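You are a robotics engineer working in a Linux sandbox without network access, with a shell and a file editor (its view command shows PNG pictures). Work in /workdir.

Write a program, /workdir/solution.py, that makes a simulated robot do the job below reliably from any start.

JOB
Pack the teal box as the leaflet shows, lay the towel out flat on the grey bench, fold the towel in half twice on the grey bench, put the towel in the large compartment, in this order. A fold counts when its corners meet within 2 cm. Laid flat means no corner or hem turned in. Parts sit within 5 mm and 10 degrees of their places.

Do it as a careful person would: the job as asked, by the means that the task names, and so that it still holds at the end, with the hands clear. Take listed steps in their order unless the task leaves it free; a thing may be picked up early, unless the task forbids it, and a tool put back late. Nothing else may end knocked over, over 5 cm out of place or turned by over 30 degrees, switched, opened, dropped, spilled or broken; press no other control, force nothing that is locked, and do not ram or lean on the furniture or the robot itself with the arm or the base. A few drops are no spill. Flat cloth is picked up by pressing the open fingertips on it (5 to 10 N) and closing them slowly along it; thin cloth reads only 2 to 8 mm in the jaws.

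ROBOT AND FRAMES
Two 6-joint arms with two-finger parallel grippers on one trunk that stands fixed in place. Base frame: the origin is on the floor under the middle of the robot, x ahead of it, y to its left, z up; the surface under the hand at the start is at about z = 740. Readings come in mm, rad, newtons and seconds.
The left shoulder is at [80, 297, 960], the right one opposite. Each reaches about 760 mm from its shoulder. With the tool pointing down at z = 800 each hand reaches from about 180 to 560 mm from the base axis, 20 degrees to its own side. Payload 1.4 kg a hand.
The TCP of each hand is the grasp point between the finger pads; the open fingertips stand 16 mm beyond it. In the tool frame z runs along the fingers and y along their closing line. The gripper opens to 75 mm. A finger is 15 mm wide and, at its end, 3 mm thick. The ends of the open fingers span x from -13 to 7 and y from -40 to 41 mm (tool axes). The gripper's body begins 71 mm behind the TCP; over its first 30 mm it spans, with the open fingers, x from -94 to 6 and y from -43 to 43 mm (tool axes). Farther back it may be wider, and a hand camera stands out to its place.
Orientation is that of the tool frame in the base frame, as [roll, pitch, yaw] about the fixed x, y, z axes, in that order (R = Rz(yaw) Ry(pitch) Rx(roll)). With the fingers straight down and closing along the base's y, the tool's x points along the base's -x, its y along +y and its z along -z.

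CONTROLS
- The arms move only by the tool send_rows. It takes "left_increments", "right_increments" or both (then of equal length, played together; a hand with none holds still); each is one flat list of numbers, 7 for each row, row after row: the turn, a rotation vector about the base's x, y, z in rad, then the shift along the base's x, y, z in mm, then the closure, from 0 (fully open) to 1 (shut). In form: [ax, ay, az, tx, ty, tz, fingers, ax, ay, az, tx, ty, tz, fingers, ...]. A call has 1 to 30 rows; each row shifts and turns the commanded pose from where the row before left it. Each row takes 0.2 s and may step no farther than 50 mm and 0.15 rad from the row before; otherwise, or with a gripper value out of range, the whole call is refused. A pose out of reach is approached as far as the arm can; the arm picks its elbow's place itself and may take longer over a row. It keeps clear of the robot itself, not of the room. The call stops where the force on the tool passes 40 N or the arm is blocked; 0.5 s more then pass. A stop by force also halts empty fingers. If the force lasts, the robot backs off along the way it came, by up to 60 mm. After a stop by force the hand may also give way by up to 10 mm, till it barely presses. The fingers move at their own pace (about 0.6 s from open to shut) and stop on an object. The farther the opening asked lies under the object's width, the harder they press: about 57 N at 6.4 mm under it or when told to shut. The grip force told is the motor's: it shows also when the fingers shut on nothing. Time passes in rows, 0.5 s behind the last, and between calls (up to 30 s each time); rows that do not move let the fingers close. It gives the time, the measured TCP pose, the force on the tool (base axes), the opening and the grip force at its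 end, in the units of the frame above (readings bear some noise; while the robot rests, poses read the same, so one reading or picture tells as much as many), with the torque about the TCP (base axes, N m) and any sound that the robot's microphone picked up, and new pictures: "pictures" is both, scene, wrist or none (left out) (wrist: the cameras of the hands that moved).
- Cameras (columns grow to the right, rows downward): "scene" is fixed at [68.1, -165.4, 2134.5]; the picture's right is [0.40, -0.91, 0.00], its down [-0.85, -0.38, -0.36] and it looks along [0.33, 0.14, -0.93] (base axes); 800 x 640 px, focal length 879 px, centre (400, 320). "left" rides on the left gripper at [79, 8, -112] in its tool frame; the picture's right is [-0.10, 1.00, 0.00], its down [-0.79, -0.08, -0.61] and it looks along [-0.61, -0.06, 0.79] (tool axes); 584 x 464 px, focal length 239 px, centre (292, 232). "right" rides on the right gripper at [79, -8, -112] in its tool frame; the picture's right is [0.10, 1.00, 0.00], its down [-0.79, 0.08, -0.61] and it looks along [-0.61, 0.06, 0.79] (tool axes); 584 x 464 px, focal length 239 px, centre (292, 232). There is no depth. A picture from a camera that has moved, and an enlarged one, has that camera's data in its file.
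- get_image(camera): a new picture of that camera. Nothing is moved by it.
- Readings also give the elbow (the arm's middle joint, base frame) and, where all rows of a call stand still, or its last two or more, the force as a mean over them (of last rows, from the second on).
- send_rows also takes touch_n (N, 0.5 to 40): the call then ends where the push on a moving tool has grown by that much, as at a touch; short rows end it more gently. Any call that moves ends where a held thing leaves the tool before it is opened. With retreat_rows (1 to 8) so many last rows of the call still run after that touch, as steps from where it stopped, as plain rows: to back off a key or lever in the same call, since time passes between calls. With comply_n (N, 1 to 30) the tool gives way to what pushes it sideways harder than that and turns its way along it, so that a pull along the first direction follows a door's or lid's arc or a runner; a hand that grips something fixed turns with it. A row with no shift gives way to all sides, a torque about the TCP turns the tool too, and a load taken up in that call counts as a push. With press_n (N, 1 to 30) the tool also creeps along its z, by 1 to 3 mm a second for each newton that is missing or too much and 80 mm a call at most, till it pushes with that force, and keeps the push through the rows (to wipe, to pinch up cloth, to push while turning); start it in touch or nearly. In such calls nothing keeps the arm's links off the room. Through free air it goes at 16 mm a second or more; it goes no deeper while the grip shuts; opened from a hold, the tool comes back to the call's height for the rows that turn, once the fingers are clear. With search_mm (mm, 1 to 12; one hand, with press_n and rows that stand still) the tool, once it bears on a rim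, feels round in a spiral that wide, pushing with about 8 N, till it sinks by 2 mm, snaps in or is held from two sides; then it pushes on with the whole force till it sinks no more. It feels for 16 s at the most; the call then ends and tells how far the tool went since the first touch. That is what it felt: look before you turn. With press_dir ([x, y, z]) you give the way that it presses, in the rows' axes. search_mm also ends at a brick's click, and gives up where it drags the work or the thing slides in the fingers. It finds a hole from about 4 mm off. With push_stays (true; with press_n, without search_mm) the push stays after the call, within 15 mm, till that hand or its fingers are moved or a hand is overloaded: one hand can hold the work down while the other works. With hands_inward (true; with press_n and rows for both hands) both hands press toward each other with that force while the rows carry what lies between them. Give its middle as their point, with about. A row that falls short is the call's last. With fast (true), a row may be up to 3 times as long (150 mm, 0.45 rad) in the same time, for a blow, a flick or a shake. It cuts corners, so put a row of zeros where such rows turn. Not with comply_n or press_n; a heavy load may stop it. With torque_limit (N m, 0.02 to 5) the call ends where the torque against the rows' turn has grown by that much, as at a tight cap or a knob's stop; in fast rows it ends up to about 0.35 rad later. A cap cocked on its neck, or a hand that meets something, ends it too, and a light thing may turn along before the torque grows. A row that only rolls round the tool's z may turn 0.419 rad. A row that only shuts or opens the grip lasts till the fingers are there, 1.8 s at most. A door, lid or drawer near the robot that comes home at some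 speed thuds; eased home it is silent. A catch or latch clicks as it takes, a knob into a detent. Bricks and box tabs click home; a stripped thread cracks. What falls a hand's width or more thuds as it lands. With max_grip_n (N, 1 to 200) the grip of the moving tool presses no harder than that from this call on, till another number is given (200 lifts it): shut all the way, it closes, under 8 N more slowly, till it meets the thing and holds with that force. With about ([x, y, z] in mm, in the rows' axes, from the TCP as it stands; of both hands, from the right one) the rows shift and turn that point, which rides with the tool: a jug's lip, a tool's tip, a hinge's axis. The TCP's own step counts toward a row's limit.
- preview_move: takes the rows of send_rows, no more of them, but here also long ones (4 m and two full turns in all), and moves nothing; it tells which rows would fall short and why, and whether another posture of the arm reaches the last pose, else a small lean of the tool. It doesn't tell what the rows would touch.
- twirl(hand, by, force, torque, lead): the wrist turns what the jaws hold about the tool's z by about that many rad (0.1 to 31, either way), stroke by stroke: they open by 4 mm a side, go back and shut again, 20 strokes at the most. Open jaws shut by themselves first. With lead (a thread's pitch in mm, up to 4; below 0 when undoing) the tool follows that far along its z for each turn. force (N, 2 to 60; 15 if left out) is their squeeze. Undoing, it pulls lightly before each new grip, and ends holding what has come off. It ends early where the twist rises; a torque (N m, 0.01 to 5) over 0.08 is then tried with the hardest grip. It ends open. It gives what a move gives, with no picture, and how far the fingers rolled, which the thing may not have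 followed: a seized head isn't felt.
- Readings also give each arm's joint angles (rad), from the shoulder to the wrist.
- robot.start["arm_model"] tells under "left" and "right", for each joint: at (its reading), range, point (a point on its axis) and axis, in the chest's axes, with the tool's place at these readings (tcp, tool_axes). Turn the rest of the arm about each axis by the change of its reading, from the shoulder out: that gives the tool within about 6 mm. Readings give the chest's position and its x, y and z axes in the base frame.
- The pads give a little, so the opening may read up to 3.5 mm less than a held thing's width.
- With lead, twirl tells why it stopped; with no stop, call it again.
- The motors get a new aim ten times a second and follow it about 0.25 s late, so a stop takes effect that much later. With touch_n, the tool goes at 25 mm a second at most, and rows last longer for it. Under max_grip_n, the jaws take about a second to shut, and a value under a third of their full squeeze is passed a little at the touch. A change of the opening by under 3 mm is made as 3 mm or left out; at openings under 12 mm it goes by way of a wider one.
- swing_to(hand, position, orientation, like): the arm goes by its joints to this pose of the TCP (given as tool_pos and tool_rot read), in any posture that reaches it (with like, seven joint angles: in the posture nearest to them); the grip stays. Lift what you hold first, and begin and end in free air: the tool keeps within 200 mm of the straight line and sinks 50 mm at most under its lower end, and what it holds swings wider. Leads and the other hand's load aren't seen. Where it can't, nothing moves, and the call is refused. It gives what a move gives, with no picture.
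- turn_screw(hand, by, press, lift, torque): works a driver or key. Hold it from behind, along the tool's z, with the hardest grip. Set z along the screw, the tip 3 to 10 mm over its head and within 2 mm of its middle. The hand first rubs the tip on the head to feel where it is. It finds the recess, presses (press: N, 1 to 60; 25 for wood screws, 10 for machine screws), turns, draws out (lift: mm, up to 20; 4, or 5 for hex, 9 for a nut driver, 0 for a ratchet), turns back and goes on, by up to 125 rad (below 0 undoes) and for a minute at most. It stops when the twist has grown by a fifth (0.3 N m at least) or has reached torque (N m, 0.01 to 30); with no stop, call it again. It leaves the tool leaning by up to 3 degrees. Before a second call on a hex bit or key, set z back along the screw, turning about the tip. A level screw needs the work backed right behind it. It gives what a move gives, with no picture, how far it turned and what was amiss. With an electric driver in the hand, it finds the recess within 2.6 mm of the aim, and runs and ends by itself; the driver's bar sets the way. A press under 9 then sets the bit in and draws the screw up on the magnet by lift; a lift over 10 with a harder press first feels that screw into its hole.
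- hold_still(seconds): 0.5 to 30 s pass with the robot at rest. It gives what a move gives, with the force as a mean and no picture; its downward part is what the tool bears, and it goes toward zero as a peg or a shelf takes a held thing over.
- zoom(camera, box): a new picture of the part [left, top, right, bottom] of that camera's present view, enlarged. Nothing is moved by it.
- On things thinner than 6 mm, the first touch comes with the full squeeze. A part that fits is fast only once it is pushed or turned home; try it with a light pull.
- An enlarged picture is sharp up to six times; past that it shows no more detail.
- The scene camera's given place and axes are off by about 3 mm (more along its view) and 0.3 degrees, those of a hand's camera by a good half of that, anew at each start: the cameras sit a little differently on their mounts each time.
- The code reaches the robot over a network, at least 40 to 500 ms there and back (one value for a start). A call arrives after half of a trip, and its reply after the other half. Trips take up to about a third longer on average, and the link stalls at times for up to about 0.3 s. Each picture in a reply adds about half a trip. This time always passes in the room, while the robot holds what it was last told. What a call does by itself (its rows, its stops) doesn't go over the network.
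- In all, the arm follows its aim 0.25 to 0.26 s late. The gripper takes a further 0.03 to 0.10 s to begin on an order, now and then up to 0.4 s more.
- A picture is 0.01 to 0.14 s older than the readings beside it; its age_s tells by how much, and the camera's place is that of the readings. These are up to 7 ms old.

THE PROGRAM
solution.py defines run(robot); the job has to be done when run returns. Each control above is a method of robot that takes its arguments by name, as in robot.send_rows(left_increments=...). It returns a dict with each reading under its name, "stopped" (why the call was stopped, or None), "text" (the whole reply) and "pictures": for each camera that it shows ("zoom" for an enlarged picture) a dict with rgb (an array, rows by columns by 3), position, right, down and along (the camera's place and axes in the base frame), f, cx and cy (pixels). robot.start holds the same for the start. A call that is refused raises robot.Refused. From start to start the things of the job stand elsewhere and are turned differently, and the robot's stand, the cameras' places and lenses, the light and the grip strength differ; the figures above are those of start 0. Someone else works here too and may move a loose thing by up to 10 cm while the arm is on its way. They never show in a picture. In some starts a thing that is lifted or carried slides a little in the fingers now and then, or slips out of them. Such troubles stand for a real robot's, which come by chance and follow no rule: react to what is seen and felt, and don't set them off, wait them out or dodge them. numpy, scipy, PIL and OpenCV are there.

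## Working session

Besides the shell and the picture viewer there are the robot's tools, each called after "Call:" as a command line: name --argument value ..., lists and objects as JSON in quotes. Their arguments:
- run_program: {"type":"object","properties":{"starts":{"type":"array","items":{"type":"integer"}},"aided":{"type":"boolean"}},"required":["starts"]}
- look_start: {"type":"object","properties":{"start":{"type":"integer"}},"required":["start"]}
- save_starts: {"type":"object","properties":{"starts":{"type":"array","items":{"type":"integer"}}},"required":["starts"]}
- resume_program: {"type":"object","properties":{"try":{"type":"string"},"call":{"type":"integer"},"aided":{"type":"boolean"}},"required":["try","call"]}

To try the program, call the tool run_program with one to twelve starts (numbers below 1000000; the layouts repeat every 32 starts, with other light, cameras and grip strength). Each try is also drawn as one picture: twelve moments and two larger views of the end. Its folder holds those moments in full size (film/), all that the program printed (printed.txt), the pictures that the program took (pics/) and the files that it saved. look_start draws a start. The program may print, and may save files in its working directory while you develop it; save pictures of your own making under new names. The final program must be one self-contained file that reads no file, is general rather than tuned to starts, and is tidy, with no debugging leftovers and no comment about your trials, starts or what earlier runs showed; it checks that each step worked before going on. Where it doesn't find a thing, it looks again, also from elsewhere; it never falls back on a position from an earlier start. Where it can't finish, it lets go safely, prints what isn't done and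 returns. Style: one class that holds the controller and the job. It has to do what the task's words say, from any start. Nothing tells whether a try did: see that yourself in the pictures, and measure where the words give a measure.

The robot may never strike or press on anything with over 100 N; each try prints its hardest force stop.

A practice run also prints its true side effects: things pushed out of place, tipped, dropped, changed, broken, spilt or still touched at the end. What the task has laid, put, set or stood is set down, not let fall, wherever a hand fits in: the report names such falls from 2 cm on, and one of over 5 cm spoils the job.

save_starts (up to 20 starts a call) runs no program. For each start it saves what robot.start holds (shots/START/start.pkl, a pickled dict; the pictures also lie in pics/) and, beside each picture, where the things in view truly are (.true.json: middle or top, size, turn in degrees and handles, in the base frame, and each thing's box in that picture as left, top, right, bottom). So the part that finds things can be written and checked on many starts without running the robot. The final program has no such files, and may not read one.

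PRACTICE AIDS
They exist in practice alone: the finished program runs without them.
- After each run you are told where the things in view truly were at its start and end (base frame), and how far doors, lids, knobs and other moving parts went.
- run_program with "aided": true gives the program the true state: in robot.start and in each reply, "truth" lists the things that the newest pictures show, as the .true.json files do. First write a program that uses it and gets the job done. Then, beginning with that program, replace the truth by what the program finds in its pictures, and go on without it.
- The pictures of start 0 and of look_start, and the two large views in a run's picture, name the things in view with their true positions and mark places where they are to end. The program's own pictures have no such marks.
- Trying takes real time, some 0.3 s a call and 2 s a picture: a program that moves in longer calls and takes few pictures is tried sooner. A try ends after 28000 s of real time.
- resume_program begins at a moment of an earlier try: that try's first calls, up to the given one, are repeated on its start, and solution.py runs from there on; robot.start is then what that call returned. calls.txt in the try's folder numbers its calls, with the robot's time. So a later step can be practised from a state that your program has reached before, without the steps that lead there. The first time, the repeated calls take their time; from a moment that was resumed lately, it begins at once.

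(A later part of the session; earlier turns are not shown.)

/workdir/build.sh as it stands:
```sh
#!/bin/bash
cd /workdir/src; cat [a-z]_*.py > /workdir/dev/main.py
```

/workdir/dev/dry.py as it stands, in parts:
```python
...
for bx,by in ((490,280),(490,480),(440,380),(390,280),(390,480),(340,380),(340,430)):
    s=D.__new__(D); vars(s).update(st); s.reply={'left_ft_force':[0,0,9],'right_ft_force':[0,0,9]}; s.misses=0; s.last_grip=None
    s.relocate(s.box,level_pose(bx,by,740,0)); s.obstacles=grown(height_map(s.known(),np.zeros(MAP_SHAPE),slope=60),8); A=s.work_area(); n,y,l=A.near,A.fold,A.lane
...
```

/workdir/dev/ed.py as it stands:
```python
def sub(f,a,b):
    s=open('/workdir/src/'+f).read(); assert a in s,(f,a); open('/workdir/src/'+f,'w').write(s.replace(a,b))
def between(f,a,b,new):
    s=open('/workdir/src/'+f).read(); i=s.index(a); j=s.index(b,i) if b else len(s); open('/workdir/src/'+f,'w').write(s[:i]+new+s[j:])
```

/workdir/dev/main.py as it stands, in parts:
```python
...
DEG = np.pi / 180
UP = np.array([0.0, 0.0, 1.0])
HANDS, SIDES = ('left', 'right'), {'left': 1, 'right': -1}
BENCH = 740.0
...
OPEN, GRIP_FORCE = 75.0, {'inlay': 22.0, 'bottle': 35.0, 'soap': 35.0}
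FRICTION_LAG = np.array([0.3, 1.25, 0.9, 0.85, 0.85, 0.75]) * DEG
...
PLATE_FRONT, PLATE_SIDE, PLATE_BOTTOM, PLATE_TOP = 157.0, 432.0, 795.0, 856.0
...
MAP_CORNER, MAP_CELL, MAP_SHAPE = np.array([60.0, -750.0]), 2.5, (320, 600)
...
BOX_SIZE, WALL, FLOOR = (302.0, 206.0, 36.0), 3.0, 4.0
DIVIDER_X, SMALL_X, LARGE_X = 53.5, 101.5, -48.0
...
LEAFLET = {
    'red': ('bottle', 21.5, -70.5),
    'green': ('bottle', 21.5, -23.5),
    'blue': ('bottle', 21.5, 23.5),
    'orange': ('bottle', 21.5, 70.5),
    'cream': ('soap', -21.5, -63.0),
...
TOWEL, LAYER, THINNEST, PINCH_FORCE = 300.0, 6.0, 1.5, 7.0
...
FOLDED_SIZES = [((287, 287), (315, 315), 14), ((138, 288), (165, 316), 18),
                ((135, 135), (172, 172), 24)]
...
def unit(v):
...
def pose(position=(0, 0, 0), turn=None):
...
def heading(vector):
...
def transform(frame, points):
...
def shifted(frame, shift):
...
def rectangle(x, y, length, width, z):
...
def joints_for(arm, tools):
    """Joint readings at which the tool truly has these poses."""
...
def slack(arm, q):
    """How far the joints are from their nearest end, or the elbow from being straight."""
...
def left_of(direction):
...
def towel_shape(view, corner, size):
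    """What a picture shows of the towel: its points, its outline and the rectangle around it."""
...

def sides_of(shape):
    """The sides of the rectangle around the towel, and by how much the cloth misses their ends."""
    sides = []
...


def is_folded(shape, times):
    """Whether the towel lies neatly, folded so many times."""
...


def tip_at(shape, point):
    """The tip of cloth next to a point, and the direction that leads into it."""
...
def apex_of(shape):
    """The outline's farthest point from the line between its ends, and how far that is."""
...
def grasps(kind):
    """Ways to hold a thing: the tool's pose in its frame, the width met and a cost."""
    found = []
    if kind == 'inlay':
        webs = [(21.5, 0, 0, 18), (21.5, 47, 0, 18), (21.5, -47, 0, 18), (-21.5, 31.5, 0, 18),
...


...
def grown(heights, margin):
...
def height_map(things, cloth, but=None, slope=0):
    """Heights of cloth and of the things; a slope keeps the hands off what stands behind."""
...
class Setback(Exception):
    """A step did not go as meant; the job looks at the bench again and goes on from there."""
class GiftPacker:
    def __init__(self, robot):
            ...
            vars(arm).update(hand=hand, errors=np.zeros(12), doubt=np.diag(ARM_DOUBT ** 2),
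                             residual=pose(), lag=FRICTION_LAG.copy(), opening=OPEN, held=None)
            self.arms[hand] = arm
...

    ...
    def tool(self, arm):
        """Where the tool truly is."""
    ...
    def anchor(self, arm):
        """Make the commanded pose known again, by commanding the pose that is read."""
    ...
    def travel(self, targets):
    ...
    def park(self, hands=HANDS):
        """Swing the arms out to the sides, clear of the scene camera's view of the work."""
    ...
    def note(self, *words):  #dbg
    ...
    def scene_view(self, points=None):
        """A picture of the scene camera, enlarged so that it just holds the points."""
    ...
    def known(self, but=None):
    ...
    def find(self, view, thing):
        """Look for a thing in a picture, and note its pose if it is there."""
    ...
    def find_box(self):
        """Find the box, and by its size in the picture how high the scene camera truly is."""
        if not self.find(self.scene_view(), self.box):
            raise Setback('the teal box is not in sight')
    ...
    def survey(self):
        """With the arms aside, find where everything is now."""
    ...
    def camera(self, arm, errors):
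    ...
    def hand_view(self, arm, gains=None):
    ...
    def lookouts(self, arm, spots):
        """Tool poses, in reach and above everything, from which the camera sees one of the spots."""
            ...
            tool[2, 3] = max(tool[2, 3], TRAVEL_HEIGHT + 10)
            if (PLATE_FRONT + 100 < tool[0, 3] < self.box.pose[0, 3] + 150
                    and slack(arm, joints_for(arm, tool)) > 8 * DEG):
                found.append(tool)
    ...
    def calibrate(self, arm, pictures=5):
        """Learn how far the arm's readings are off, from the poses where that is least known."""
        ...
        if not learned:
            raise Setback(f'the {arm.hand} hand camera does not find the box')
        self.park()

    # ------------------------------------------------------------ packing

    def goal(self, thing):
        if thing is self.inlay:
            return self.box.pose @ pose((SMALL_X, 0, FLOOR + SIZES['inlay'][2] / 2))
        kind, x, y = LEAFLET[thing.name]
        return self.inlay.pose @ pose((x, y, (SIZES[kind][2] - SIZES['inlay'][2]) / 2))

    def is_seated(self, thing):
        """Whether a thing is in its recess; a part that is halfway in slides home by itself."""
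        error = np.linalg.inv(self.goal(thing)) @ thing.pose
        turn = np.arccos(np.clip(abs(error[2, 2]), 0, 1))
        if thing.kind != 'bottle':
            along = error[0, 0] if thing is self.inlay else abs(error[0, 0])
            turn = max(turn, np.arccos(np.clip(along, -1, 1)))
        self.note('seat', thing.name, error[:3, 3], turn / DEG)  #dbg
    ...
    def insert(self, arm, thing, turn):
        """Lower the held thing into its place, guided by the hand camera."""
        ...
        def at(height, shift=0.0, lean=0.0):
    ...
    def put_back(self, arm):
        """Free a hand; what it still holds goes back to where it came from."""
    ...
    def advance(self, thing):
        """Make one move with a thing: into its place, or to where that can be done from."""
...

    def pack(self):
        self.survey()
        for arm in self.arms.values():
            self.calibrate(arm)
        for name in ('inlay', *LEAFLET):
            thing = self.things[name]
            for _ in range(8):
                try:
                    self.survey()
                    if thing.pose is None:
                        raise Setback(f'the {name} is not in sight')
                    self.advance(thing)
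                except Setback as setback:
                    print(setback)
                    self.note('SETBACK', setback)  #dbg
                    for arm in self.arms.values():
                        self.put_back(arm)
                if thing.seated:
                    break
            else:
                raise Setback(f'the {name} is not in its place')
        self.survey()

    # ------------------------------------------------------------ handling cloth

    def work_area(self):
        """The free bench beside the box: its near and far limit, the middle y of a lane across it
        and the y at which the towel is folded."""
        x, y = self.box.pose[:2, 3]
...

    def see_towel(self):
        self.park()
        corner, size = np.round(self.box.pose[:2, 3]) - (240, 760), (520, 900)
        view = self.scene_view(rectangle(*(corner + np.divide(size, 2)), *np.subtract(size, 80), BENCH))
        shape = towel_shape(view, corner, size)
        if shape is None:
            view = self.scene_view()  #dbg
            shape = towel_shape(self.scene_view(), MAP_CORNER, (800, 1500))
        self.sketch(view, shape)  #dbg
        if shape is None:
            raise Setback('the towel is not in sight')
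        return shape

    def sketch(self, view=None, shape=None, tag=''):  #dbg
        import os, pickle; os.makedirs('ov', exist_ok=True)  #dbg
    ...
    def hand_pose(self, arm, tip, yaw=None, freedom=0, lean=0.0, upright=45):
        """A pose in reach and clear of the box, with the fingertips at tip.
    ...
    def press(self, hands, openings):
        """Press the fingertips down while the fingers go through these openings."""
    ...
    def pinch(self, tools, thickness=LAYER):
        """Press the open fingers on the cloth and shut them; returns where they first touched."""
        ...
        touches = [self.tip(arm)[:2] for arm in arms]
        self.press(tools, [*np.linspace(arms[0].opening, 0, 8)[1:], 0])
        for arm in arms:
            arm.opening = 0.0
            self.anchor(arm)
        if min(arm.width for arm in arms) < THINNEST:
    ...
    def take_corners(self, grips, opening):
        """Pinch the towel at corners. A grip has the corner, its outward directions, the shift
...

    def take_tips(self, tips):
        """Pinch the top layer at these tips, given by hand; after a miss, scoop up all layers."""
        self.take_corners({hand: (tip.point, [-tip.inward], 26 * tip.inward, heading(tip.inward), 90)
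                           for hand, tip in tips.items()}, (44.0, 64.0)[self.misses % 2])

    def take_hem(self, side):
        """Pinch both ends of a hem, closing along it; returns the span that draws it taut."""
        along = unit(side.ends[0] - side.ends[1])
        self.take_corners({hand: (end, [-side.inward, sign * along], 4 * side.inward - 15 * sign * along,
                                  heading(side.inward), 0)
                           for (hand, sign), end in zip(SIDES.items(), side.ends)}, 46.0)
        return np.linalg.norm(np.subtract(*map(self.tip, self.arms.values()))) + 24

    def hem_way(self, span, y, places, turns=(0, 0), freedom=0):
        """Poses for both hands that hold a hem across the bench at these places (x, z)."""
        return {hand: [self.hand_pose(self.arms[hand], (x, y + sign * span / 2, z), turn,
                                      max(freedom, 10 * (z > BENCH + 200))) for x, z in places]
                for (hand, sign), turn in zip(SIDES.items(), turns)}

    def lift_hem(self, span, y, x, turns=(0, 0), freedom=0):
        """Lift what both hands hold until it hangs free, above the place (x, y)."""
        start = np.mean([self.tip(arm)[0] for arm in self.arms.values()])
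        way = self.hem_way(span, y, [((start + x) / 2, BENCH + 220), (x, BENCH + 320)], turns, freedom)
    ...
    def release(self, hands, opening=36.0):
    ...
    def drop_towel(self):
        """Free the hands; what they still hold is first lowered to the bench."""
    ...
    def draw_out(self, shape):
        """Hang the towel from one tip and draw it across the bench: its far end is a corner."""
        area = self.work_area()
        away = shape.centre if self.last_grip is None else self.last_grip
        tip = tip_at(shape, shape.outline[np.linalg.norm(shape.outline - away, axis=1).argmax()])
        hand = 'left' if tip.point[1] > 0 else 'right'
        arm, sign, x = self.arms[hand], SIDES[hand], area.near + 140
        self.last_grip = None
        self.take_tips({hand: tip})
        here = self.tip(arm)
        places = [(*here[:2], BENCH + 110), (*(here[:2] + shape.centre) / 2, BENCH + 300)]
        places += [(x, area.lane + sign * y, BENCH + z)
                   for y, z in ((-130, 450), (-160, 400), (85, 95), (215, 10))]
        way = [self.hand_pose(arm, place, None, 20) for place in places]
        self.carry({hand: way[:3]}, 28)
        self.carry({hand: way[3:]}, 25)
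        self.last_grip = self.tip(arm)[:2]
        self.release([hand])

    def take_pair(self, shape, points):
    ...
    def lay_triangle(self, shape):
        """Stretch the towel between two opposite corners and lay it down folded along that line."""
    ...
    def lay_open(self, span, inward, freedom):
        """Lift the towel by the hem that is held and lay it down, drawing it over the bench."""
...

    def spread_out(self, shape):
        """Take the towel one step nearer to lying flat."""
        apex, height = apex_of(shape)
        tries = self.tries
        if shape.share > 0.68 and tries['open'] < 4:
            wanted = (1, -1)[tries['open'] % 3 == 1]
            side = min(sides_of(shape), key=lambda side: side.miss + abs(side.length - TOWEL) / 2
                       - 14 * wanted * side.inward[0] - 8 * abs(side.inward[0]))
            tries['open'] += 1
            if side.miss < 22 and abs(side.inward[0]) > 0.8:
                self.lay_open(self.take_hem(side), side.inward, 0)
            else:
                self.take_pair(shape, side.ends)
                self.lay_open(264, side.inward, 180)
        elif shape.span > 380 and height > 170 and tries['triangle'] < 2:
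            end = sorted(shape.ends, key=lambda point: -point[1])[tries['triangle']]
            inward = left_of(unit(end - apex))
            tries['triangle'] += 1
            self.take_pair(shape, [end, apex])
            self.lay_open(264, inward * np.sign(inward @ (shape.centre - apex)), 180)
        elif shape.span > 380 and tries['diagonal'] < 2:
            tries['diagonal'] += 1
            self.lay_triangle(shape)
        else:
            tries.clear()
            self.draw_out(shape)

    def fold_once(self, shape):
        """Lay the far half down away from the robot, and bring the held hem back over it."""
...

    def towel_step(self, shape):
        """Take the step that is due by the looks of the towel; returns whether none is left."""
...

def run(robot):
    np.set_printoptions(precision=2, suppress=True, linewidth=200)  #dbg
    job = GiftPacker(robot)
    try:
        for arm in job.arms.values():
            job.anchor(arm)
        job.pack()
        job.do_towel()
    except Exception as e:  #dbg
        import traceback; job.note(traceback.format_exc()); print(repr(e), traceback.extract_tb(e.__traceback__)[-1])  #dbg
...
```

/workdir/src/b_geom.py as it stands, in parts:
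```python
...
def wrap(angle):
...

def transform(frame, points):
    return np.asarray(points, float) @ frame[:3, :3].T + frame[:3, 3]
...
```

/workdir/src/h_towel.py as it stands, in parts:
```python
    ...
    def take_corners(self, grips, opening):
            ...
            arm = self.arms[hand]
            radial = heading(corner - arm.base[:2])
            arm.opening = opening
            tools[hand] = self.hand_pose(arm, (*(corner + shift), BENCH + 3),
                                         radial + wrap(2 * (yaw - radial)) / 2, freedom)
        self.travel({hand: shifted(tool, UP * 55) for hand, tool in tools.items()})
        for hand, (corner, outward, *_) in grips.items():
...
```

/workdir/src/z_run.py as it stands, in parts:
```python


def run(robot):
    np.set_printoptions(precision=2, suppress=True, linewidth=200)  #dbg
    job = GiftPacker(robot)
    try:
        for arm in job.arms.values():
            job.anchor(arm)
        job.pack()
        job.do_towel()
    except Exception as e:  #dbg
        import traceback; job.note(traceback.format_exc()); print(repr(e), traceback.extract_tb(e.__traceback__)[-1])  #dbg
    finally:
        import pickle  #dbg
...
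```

View /workdir/dev/t.jpg

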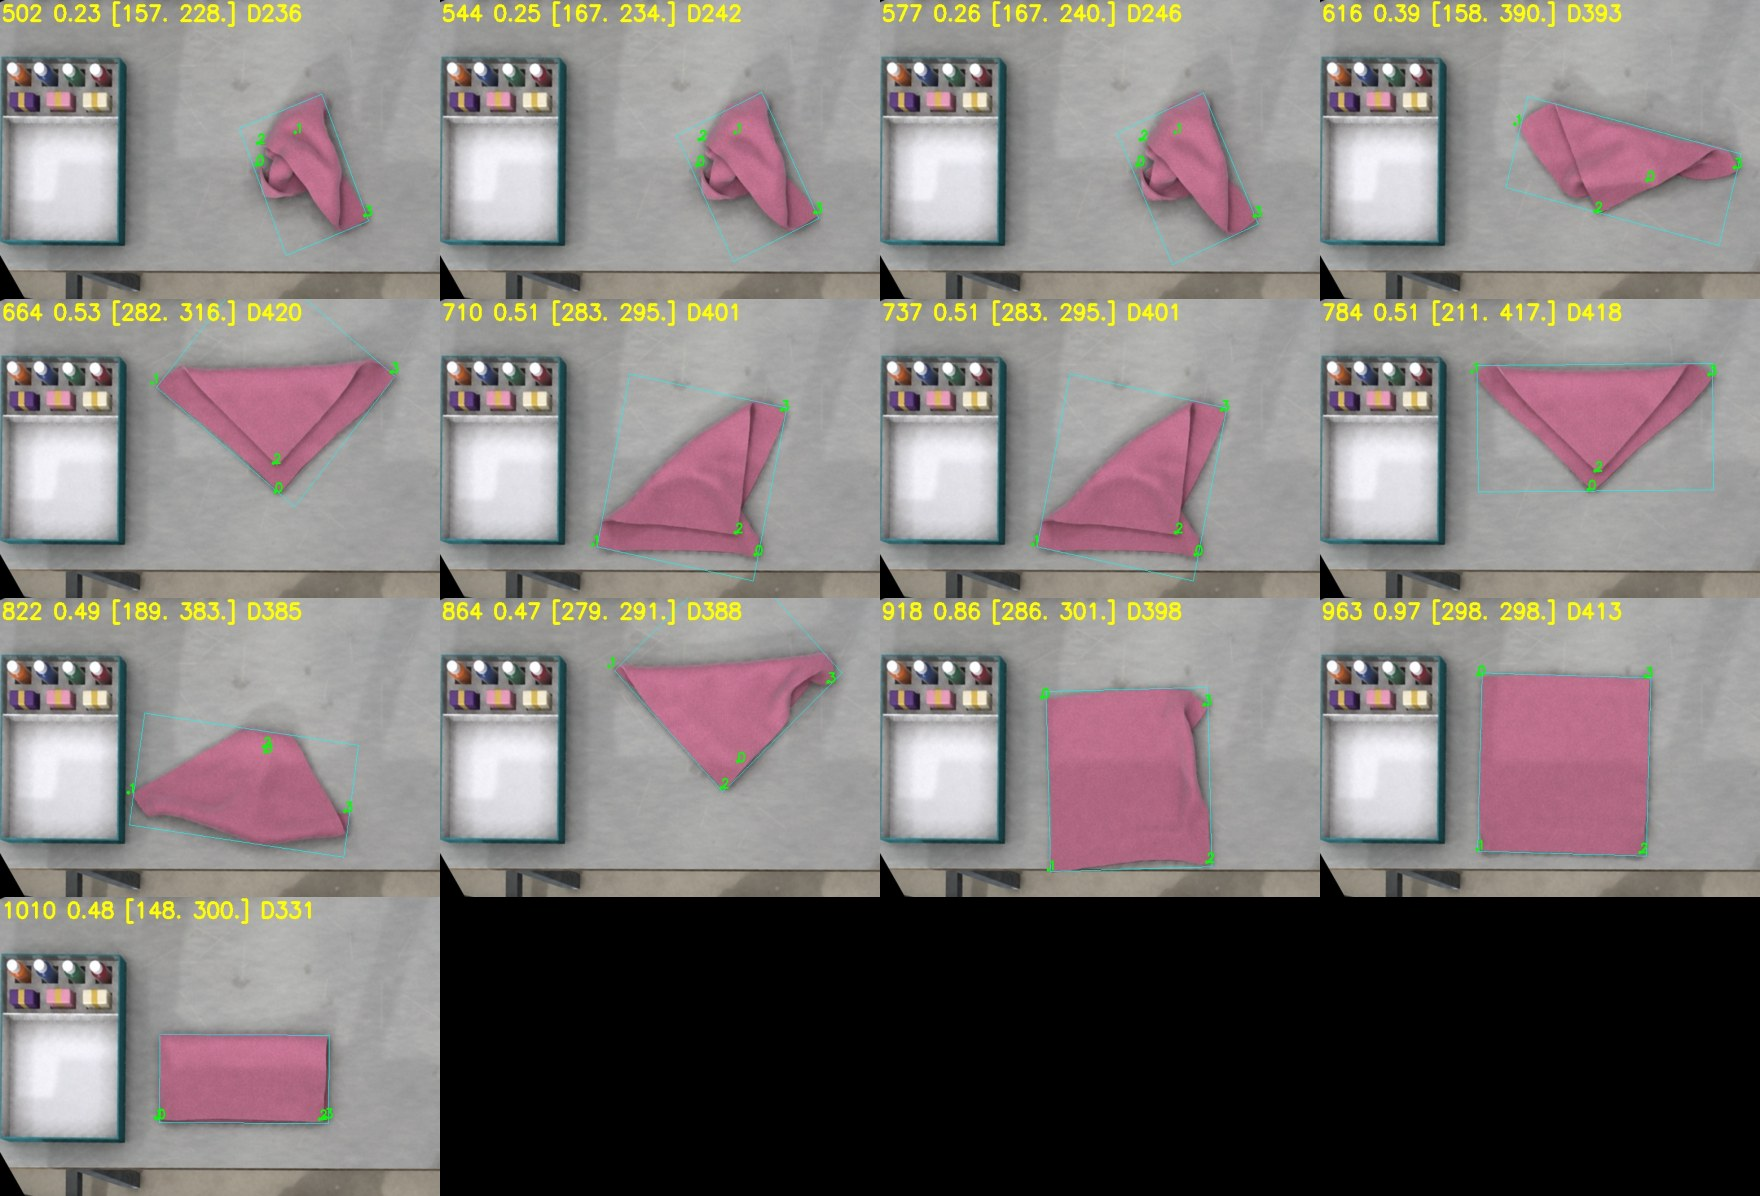

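```bash
cd /workdir && cat > /tmp/e.py <<'EOF'
import sys; sys.path.insert(0,'/workdir/dev')
from ed import *
# --- cloth shape
between('d_cloth.py','def sides_of(shape):','def is_folded','''def side_between(shape, a, b):
    """A side of the towel: its left and right end, and by how much the cloth misses them."""
    across, ends = left_of(unit(b - a)), np.array([a, b] if a[1] > b[1] else [b, a])
    misses = [np.linalg.norm(shape.outline - end, axis=1).min() for end in ends]
    return Record(ends=ends, length=np.linalg.norm(b - a), miss=max(misses),
                  inward=across * np.sign(across @ (shape.centre - a)))


def sides_of(shape):
    """The sides of the rectangle around the towel."""
    return [side_between(shape, shape.corners[i - 1], shape.corners[i]) for i in range(4)]


''')
# --- towel
between('h_towel.py','    def see_towel(self):','    def sketch(','''    def see_towel(self):
        self.park()
        corner, size = np.round(self.box.pose[:2, 3]) - (240, 760), np.array([520, 900])
        view = self.scene_view(rectangle(*(corner + size / 2), *(size - 80), BENCH))
        shape = (towel_shape(view, corner, tuple(size))
                 or self.look_around(lambda other: towel_shape(other, MAP_CORNER, (800, 1500))))
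        self.sketch(view, shape)  #dbg
        if shape is None:
            raise Setback('the towel is not in sight')
        return shape

''')
sub('h_towel.py','''        self.press(tools, [*np.linspace(arms[0].opening, 0, 8)[1:], 0])
''','''        self.press(tools, [*np.linspace(arms[0].opening, 0, 8)[1:], 0])
        if self.reply['stopped']:
            self.press(tools, [0, 0])
''')
between('h_towel.py','    def take_tips(self, tips):','    def hem_way(','''    def take_tips(self, tips):
        """Scoop up all layers at these tips, given by hand; after a miss, farther in."""
        depth = (26, 38)[self.misses % 2]
        self.take_corners({hand: (tip.point, [-tip.inward], depth * tip.inward, heading(tip.inward), 90)
                           for hand, tip in tips.items()}, 64.0)

    def take_hem(self, side, freedom=0):
        """Pinch both ends of a hem, closing along it; returns the span that draws it taut."""
        along = unit(side.ends[0] - side.ends[1])
        self.take_corners({hand: (end, [-side.inward, sign * along], 4 * side.inward - 15 * sign * along,
                                  heading(side.inward), freedom)
                           for (hand, sign), end in zip(SIDES.items(), side.ends)}, 46.0)
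        return np.linalg.norm(np.subtract(*map(self.tip, self.arms.values()))) + 24

    def take_middle(self, arm, shape):
        """Pinch the towel anywhere, for want of a tip that can be got at."""
        spot = shape.points[np.linalg.norm(shape.points - shape.centre, axis=1).argmin()]
        tool, arm.opening = self.hand_pose(arm, (*spot, BENCH + 3), None, 90), 70.0
        self.travel({arm.hand: shifted(tool, UP * 75)})
        self.pinch({arm.hand: tool}, 40)

''')
between('h_towel.py','''        away = shape.centre if self.last_grip''','''        here = self.tip(arm)
        places''','''        away = shape.centre if self.last_grip is None else self.last_grip
        tip = tip_at(shape, shape.outline[np.linalg.norm(shape.outline - away, axis=1).argmax()])
        self.tries['tip'] += 1
        awkward = self.tries['tip'] > 3 or self.in_box(tip.point) or self.in_box(shape.centre)
        hand = 'left' if (shape.centre if awkward else tip.point)[1] > 0 else 'right'
        arm, sign, x = self.arms[hand], SIDES[hand], area.near + 140
        self.folds = self.last_grip = None
        if awkward:
            self.tries['tip'] = 0
            self.take_middle(arm, shape)
        else:
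            self.take_tips({hand: tip})
        self.tries.clear()
''')
sub('h_towel.py','((-130, 450), (-160, 400), (85, 95), (215, 10))]','((-130, 450), (-160, 400), (85, 95), (200, 10))]')
sub('h_towel.py','''        self.last_grip = self.tip(arm)[:2]
        self.release([hand])''','''        self.last_grip = self.tip(arm)[:2]
        self.release([hand], 50.0)''')
between('h_towel.py','    def spread_out(self, shape):','    def fold_once(','''    def spread_out(self, shape):
        """Take the towel one step nearer to lying flat."""
        apex, height = apex_of(shape)
        tries, across = self.tries, np.ptp(shape.ends[:, 1]) > 200
        if shape.share > 0.68 and tries['open'] < 4:
            wanted = (1, -1)[tries['open'] % 3 == 1]
            side = min((side for side in sides_of(shape) if abs(side.inward[0]) > 0.6),
                       key=lambda side: side.miss - 14 * wanted * side.inward[0])
            tries['open'] += 1
            if side.miss < 22:
                self.lay_open(self.take_hem(side, 20), side.inward, 20)
            else:
                self.take_pair(shape, side.ends)
                self.lay_open(264, side.inward, 180)
        elif shape.span > 375 and height > 160 and tries['triangle'] < 3:
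            # Only the layer that reaches farther is caught at the very edge.
            sides = [side_between(shape, end, apex) for end in shape.ends]
            side = min(sides, key=lambda side: abs(side.length - TOWEL) - 100 * abs(side.inward[0]))
            tries['triangle'] += 1
            self.lay_open(self.take_hem(side, 20), side.inward, 20)
        elif shape.span > 375 and across and tries['diagonal'] < 2:
            tries['diagonal'] += 1
            self.lay_triangle(shape)
        else:
            self.draw_out(shape)

''')
between('h_towel.py','    def towel_step(self, shape):',None,'''    def in_box(self, point):
        local = transform(np.linalg.inv(self.box.pose), (*point, BENCH))
        return (np.abs(local[:2]) < np.array(BOX_SIZE[:2]) / 2).all()

    def is_stowed(self, shape):
        """Whether the towel lies folded within the walls of the large compartment."""
        local = transform(np.linalg.inv(self.box.pose), np.c_[shape.corners, np.zeros(4)])
        self.note('STOWED?', local[:, :2].T - [[LARGE_X], [0]])  #dbg
        return (np.abs(local[:, :2] - (LARGE_X, 0)).max() < BOX_SIZE[1] / 2
                and 120 < shape.size[0] and shape.size[1] < FOLDED_SIZES[2][1][1])

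    def towel_step(self, shape):
        """Take the step that is due by the looks of the towel; returns whether none is left."""
        if self.in_box(shape.centre):
            if self.folds == 2 and self.is_stowed(shape):
                return True
            self.draw_out(shape)
            return False
        if is_folded(shape, 0):
            self.folds = 0
        elif self.folds in (0, 1) and is_folded(shape, self.folds + 1):
            self.folds += 1
        elif self.folds is not None and not is_folded(shape, self.folds):
            self.folds = None
        self.tries[self.folds] += 1
        self.note('STEP', self.folds, dict(self.tries))  #dbg
        if self.folds is None:
            self.spread_out(shape)
        elif self.tries[self.folds] > 3:
            self.draw_out(shape)
        else:
            (self.fold_once, self.fold_twice, self.stow)[self.folds](shape)
        return False

    def do_towel(self, steps=45):
        self.obstacles = grown(height_map(self.known(), np.zeros(MAP_SHAPE), slope=60), 8)
        for _ in range(steps):
            try:
                if self.towel_step(self.see_towel()):
                    return
            except Setback as setback:
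                print(setback)
                self.note('SETBACK', setback)  #dbg
                self.drop_towel()
        raise Setback('the towel does not lie folded in the box')

    # ------------------------------------------------------------ the whole job

    def work(self):
        steps = [('packing the box', self.pack), ('folding and stowing the towel', self.do_towel),
                 ('the last check of the box', self.pack)]
        try:
            for arm in self.arms.values():
                self.anchor(arm)
            while steps:
                steps[0][1]()
                steps.pop(0)
            print('Done: the box is packed and the folded towel lies in it.')
        except (Setback, self.robot.Refused) as reason:
            print(f"Not done: {', '.join(name for name, _ in steps)} ({reason}).")
            with contextlib.suppress(Setback, self.robot.Refused):
                for arm in self.arms.values():
                    self.put_back(arm)
                self.park()
''')
between('g_pack.py','    def pack(self):',None,'''    def pack(self):
        """Bring the inlay and then the parts to their places, until a look finds them all there."""
        attempts = collections.Counter()
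        while True:
            name = 'box'
            try:
                self.survey()
                missing = [key for key in ('inlay', *LEAFLET) if not self.things[key].seated]
                if not missing:
                    return
                name = min(missing, key=lambda key: (key != 'inlay', attempts[key] // 5))
                for arm in self.arms.values():
                    if not arm.calibrated:
                        self.calibrate(arm)
                        self.survey()
                thing = self.things[name]
                if thing.pose is None and not self.look_around(lambda view: self.find(view, thing)):
                    raise Setback(f'the {name} is not in sight')
                self.advance(thing)
            except Setback as setback:
                print(setback)
                self.note('SETBACK', setback)  #dbg
                for arm in self.arms.values():
                    self.put_back(arm)
            attempts[name] += 1
            if attempts[name] > 10:
                raise Setback(f'the {name} is not in its place')
''')
sub('e_ctl.py','''residual=pose(), lag=FRICTION_LAG.copy(), opening=OPEN, held=None)''','''residual=pose(), lag=FRICTION_LAG.copy(), opening=OPEN, held=None,
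                             calibrated=False)''')
sub('f_see.py','''does not find the box')
        self.park()
''','''does not find the box')
        arm.calibrated = True

    def look_around(self, sought):
        """What sought finds in a whole picture of the scene or, failing that, of a hand camera."""
        found = sought(self.scene_view())
        for hand, x, y in itertools.product(HANDS, (300, 500), (-100, 100, 300)):
            if found:
                break
            arm = self.arms[hand]
            tools = self.lookouts(arm, [np.array([x, y * SIDES[hand], BENCH])])
            if tools:
                self.park([other for other in HANDS if other != hand])
                self.travel({hand: max(tools, key=lambda tool: slack(arm, joints_for(arm, tool)))})
                found = sought(self.hand_view(arm, arm.gains))
        self.park()
        return found
''')
sub('f_see.py','''        found = []
        for spot, turn, tilt in''','''        found, far = [], 450 if self.box.pose is None else self.box.pose[0, 3] + 150
        for spot, turn, tilt in''')
sub('f_see.py','''            if (PLATE_FRONT + 100 < tool[0, 3] < self.box.pose[0, 3] + 150
                    and slack(arm, joints_for(arm, tool)) > 8 * DEG):''','''            if PLATE_FRONT + 100 < tool[0, 3] < far and slack(arm, joints_for(arm, tool)) > 8 * DEG:''')
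sub('f_see.py','''        if not self.find(self.scene_view(), self.box):''','''        if not self.look_around(lambda view: self.find(view, self.box)):''')
open('/workdir/src/z_run.py','w').write('''

def run(robot):
    np.set_printoptions(precision=1, suppress=True, linewidth=200)  #dbg
    try: GiftPacker(robot).work()  #dbg
    except Exception as e: import traceback; print(repr(e), traceback.format_exc()[-700:])  #dbg
    return  #dbg
    GiftPacker(robot).work()
''')
EOF
python /tmp/e.py && ./build.sh && python dev/dry.py 2>&1 | tail -8; python -m pyflakes dev/main.py 2>&1 | head; ./mk.sh main
```

```text
                       ^^^^^^^^^^^^^^^^^^^^^^^^^^^^^^^^^^^^^
  File "/workdir/dev/main.py", line 1699, in take_corners
    self.pinch(tools)
    ~~~~~~~~~~^^^^^^^
  File "/workdir/dev/main.py", line 1675, in pinch
    if self.reply['stopped']:
       ~~~~~~~~~~^^^^^^^^^^^
KeyError: 'stopped'
python3.13: No module named pyflakes
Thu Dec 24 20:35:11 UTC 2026
```

```bash
cd /workdir && sed -i "s/s.reply={/s.reply={'stopped':None,/" dev/dry.py && python dev/dry.py 2>/dev/null | tail -8
```

```text
490 280 dragR 11/0 | dragL 10/3 | diag 9/35 | tri 11/30 | tri2 11/30 | open 11/0 | openfar 9/35 | openside 11/0 | f1 12/0 | f2 9/45 | stow 13/5
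490 480 dragR 12/2 | dragL 11/1 | diag 8/30 | tri FAIL right ['lay_open', 'lift_hem'] | tri2 FAIL right ['lay_open', 'lift_hem'] | open 11/0 | openfar 9/35 | openside 11/0 | f1 11/0 | f2 9/31 | stow 11/5
440 380 dragR 12/0 | dragL 11/0 | diag 9/15 | tri FAIL right ['lay_open', 'lift_hem'] | tri2 FAIL right ['lay_open', 'lift_hem'] | open 11/0 | openfar 9/25 | openside 10/0 | f1 11/0 | f2 9/21 | stow 12/5
390 280 dragR 11/0 | dragL 10/0 | diag 9/5 | tri FAIL right ['lay_open', 'lift_hem'] | tri2 FAIL right ['lay_open', 'lift_hem'] | open 11/15 | openfar 9/10 | openside 11/15 | f1 11/15 | f2 9/41 | stow 15/5
390 480 dragR 12/0 | dragL 10/0 | diag 10/5 | tri FAIL right ['lay_open', 'lift_hem'] | tri2 FAIL right ['lay_open', 'lift_hem'] | open 12/15 | openfar 9/15 | openside 11/15 | f1 11/15 | f2 9/21 | stow 15/5
340 380 dragR 11/0 | dragL 11/0 | diag 11/0 | tri FAIL right ['lay_open', 'lift_hem'] | tri2 FAIL right ['lay_open', 'lift_hem'] | open 11/15 | openfar 9/15 | openside 11/15 | f1 11/15 | f2 9/21 | stow 15/5
340 430 dragR 11/0 | dragL 11/0 | diag 11/0 | tri FAIL right ['lay_open', 'lift_hem'] | tri2 FAIL right ['lay_open', 'lift_hem'] | open 11/15 | openfar 9/15 | openside 11/15 | f1 11/15 | f2 9/21 | stow 15/5
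```

```bash
cd /workdir && cat > /tmp/e.py <<'EOF'
import sys; sys.path.insert(0,'/workdir/dev')
from ed import *
sub('h_towel.py','''            radial = heading(corner - arm.base[:2])
            arm.opening = opening
            tools[hand] = self.hand_pose(arm, (*(corner + shift), BENCH + 3),
                                         radial + wrap(2 * (yaw - radial)) / 2, freedom)
''','''            arm.opening = opening
            tools[hand] = self.hand_pose(arm, (*(corner + shift), BENCH + 3), yaw, freedom)
''')
sub('h_towel.py','''        depth = (26, 38)[self.misses % 2]
        self.take_corners({hand: (tip.point, [-tip.inward], depth * tip.inward, heading(tip.inward), 90)
                           for hand, tip in tips.items()}, 64.0)
''','''        depth, grips = (26, 38)[self.misses % 2], {}
        for hand, tip in tips.items():
            yaw = lined_up(tip.inward, heading(tip.point - self.arms[hand].base[:2]))
            grips[hand] = (tip.point, [-tip.inward], depth * tip.inward, yaw, 90)
        self.take_corners(grips, 64.0)
''')
sub('h_towel.py','''                                  heading(side.inward), freedom)
''','''                                  lined_up(side.inward, 0), freedom)
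''')
sub('b_geom.py','''def transform(frame, points):''','''def lined_up(direction, yaw):
    """The heading along or against a direction, whichever is nearer to yaw."""
    return yaw + wrap(2 * (heading(direction) - yaw)) / 2


def transform(frame, points):''')
EOF
python /tmp/e.py && ./build.sh && python dev/dry.py 2>/dev/null | tail -8
```

```text
490 280 dragR 11/0 | dragL 10/3 | diag 9/35 | tri 11/30 | tri2 11/30 | open 11/0 | openfar 9/35 | openside 11/0 | f1 12/0 | f2 9/45 | stow 13/5
490 480 dragR 12/2 | dragL 11/1 | diag 8/30 | tri 10/25 | tri2 10/25 | open 11/0 | openfar 9/35 | openside 11/0 | f1 11/0 | f2 9/31 | stow 11/5
440 380 dragR 12/0 | dragL 11/0 | diag 9/15 | tri 9/10 | tri2 9/10 | open 11/0 | openfar 9/25 | openside 10/0 | f1 11/0 | f2 9/21 | stow 12/5
390 280 dragR 11/0 | dragL 10/0 | diag 9/5 | tri 10/5 | tri2 10/5 | open 11/15 | openfar 9/10 | openside 11/15 | f1 11/15 | f2 9/41 | stow 15/5
390 480 dragR 12/0 | dragL 10/0 | diag 10/5 | tri 11/5 | tri2 11/5 | open 12/15 | openfar 9/15 | openside 11/15 | f1 11/15 | f2 9/21 | stow 15/5
340 380 dragR 11/0 | dragL 11/0 | diag 11/0 | tri 11/5 | tri2 11/5 | open 11/15 | openfar 9/15 | openside 11/15 | f1 11/15 | f2 9/21 | stow 15/5
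340 430 dragR 11/0 | dragL 11/0 | diag 11/0 | tri 11/5 | tri2 11/5 | open 11/15 | openfar 9/15 | openside 11/15 | f1 11/15 | f2 9/21 | stow 15/5
```

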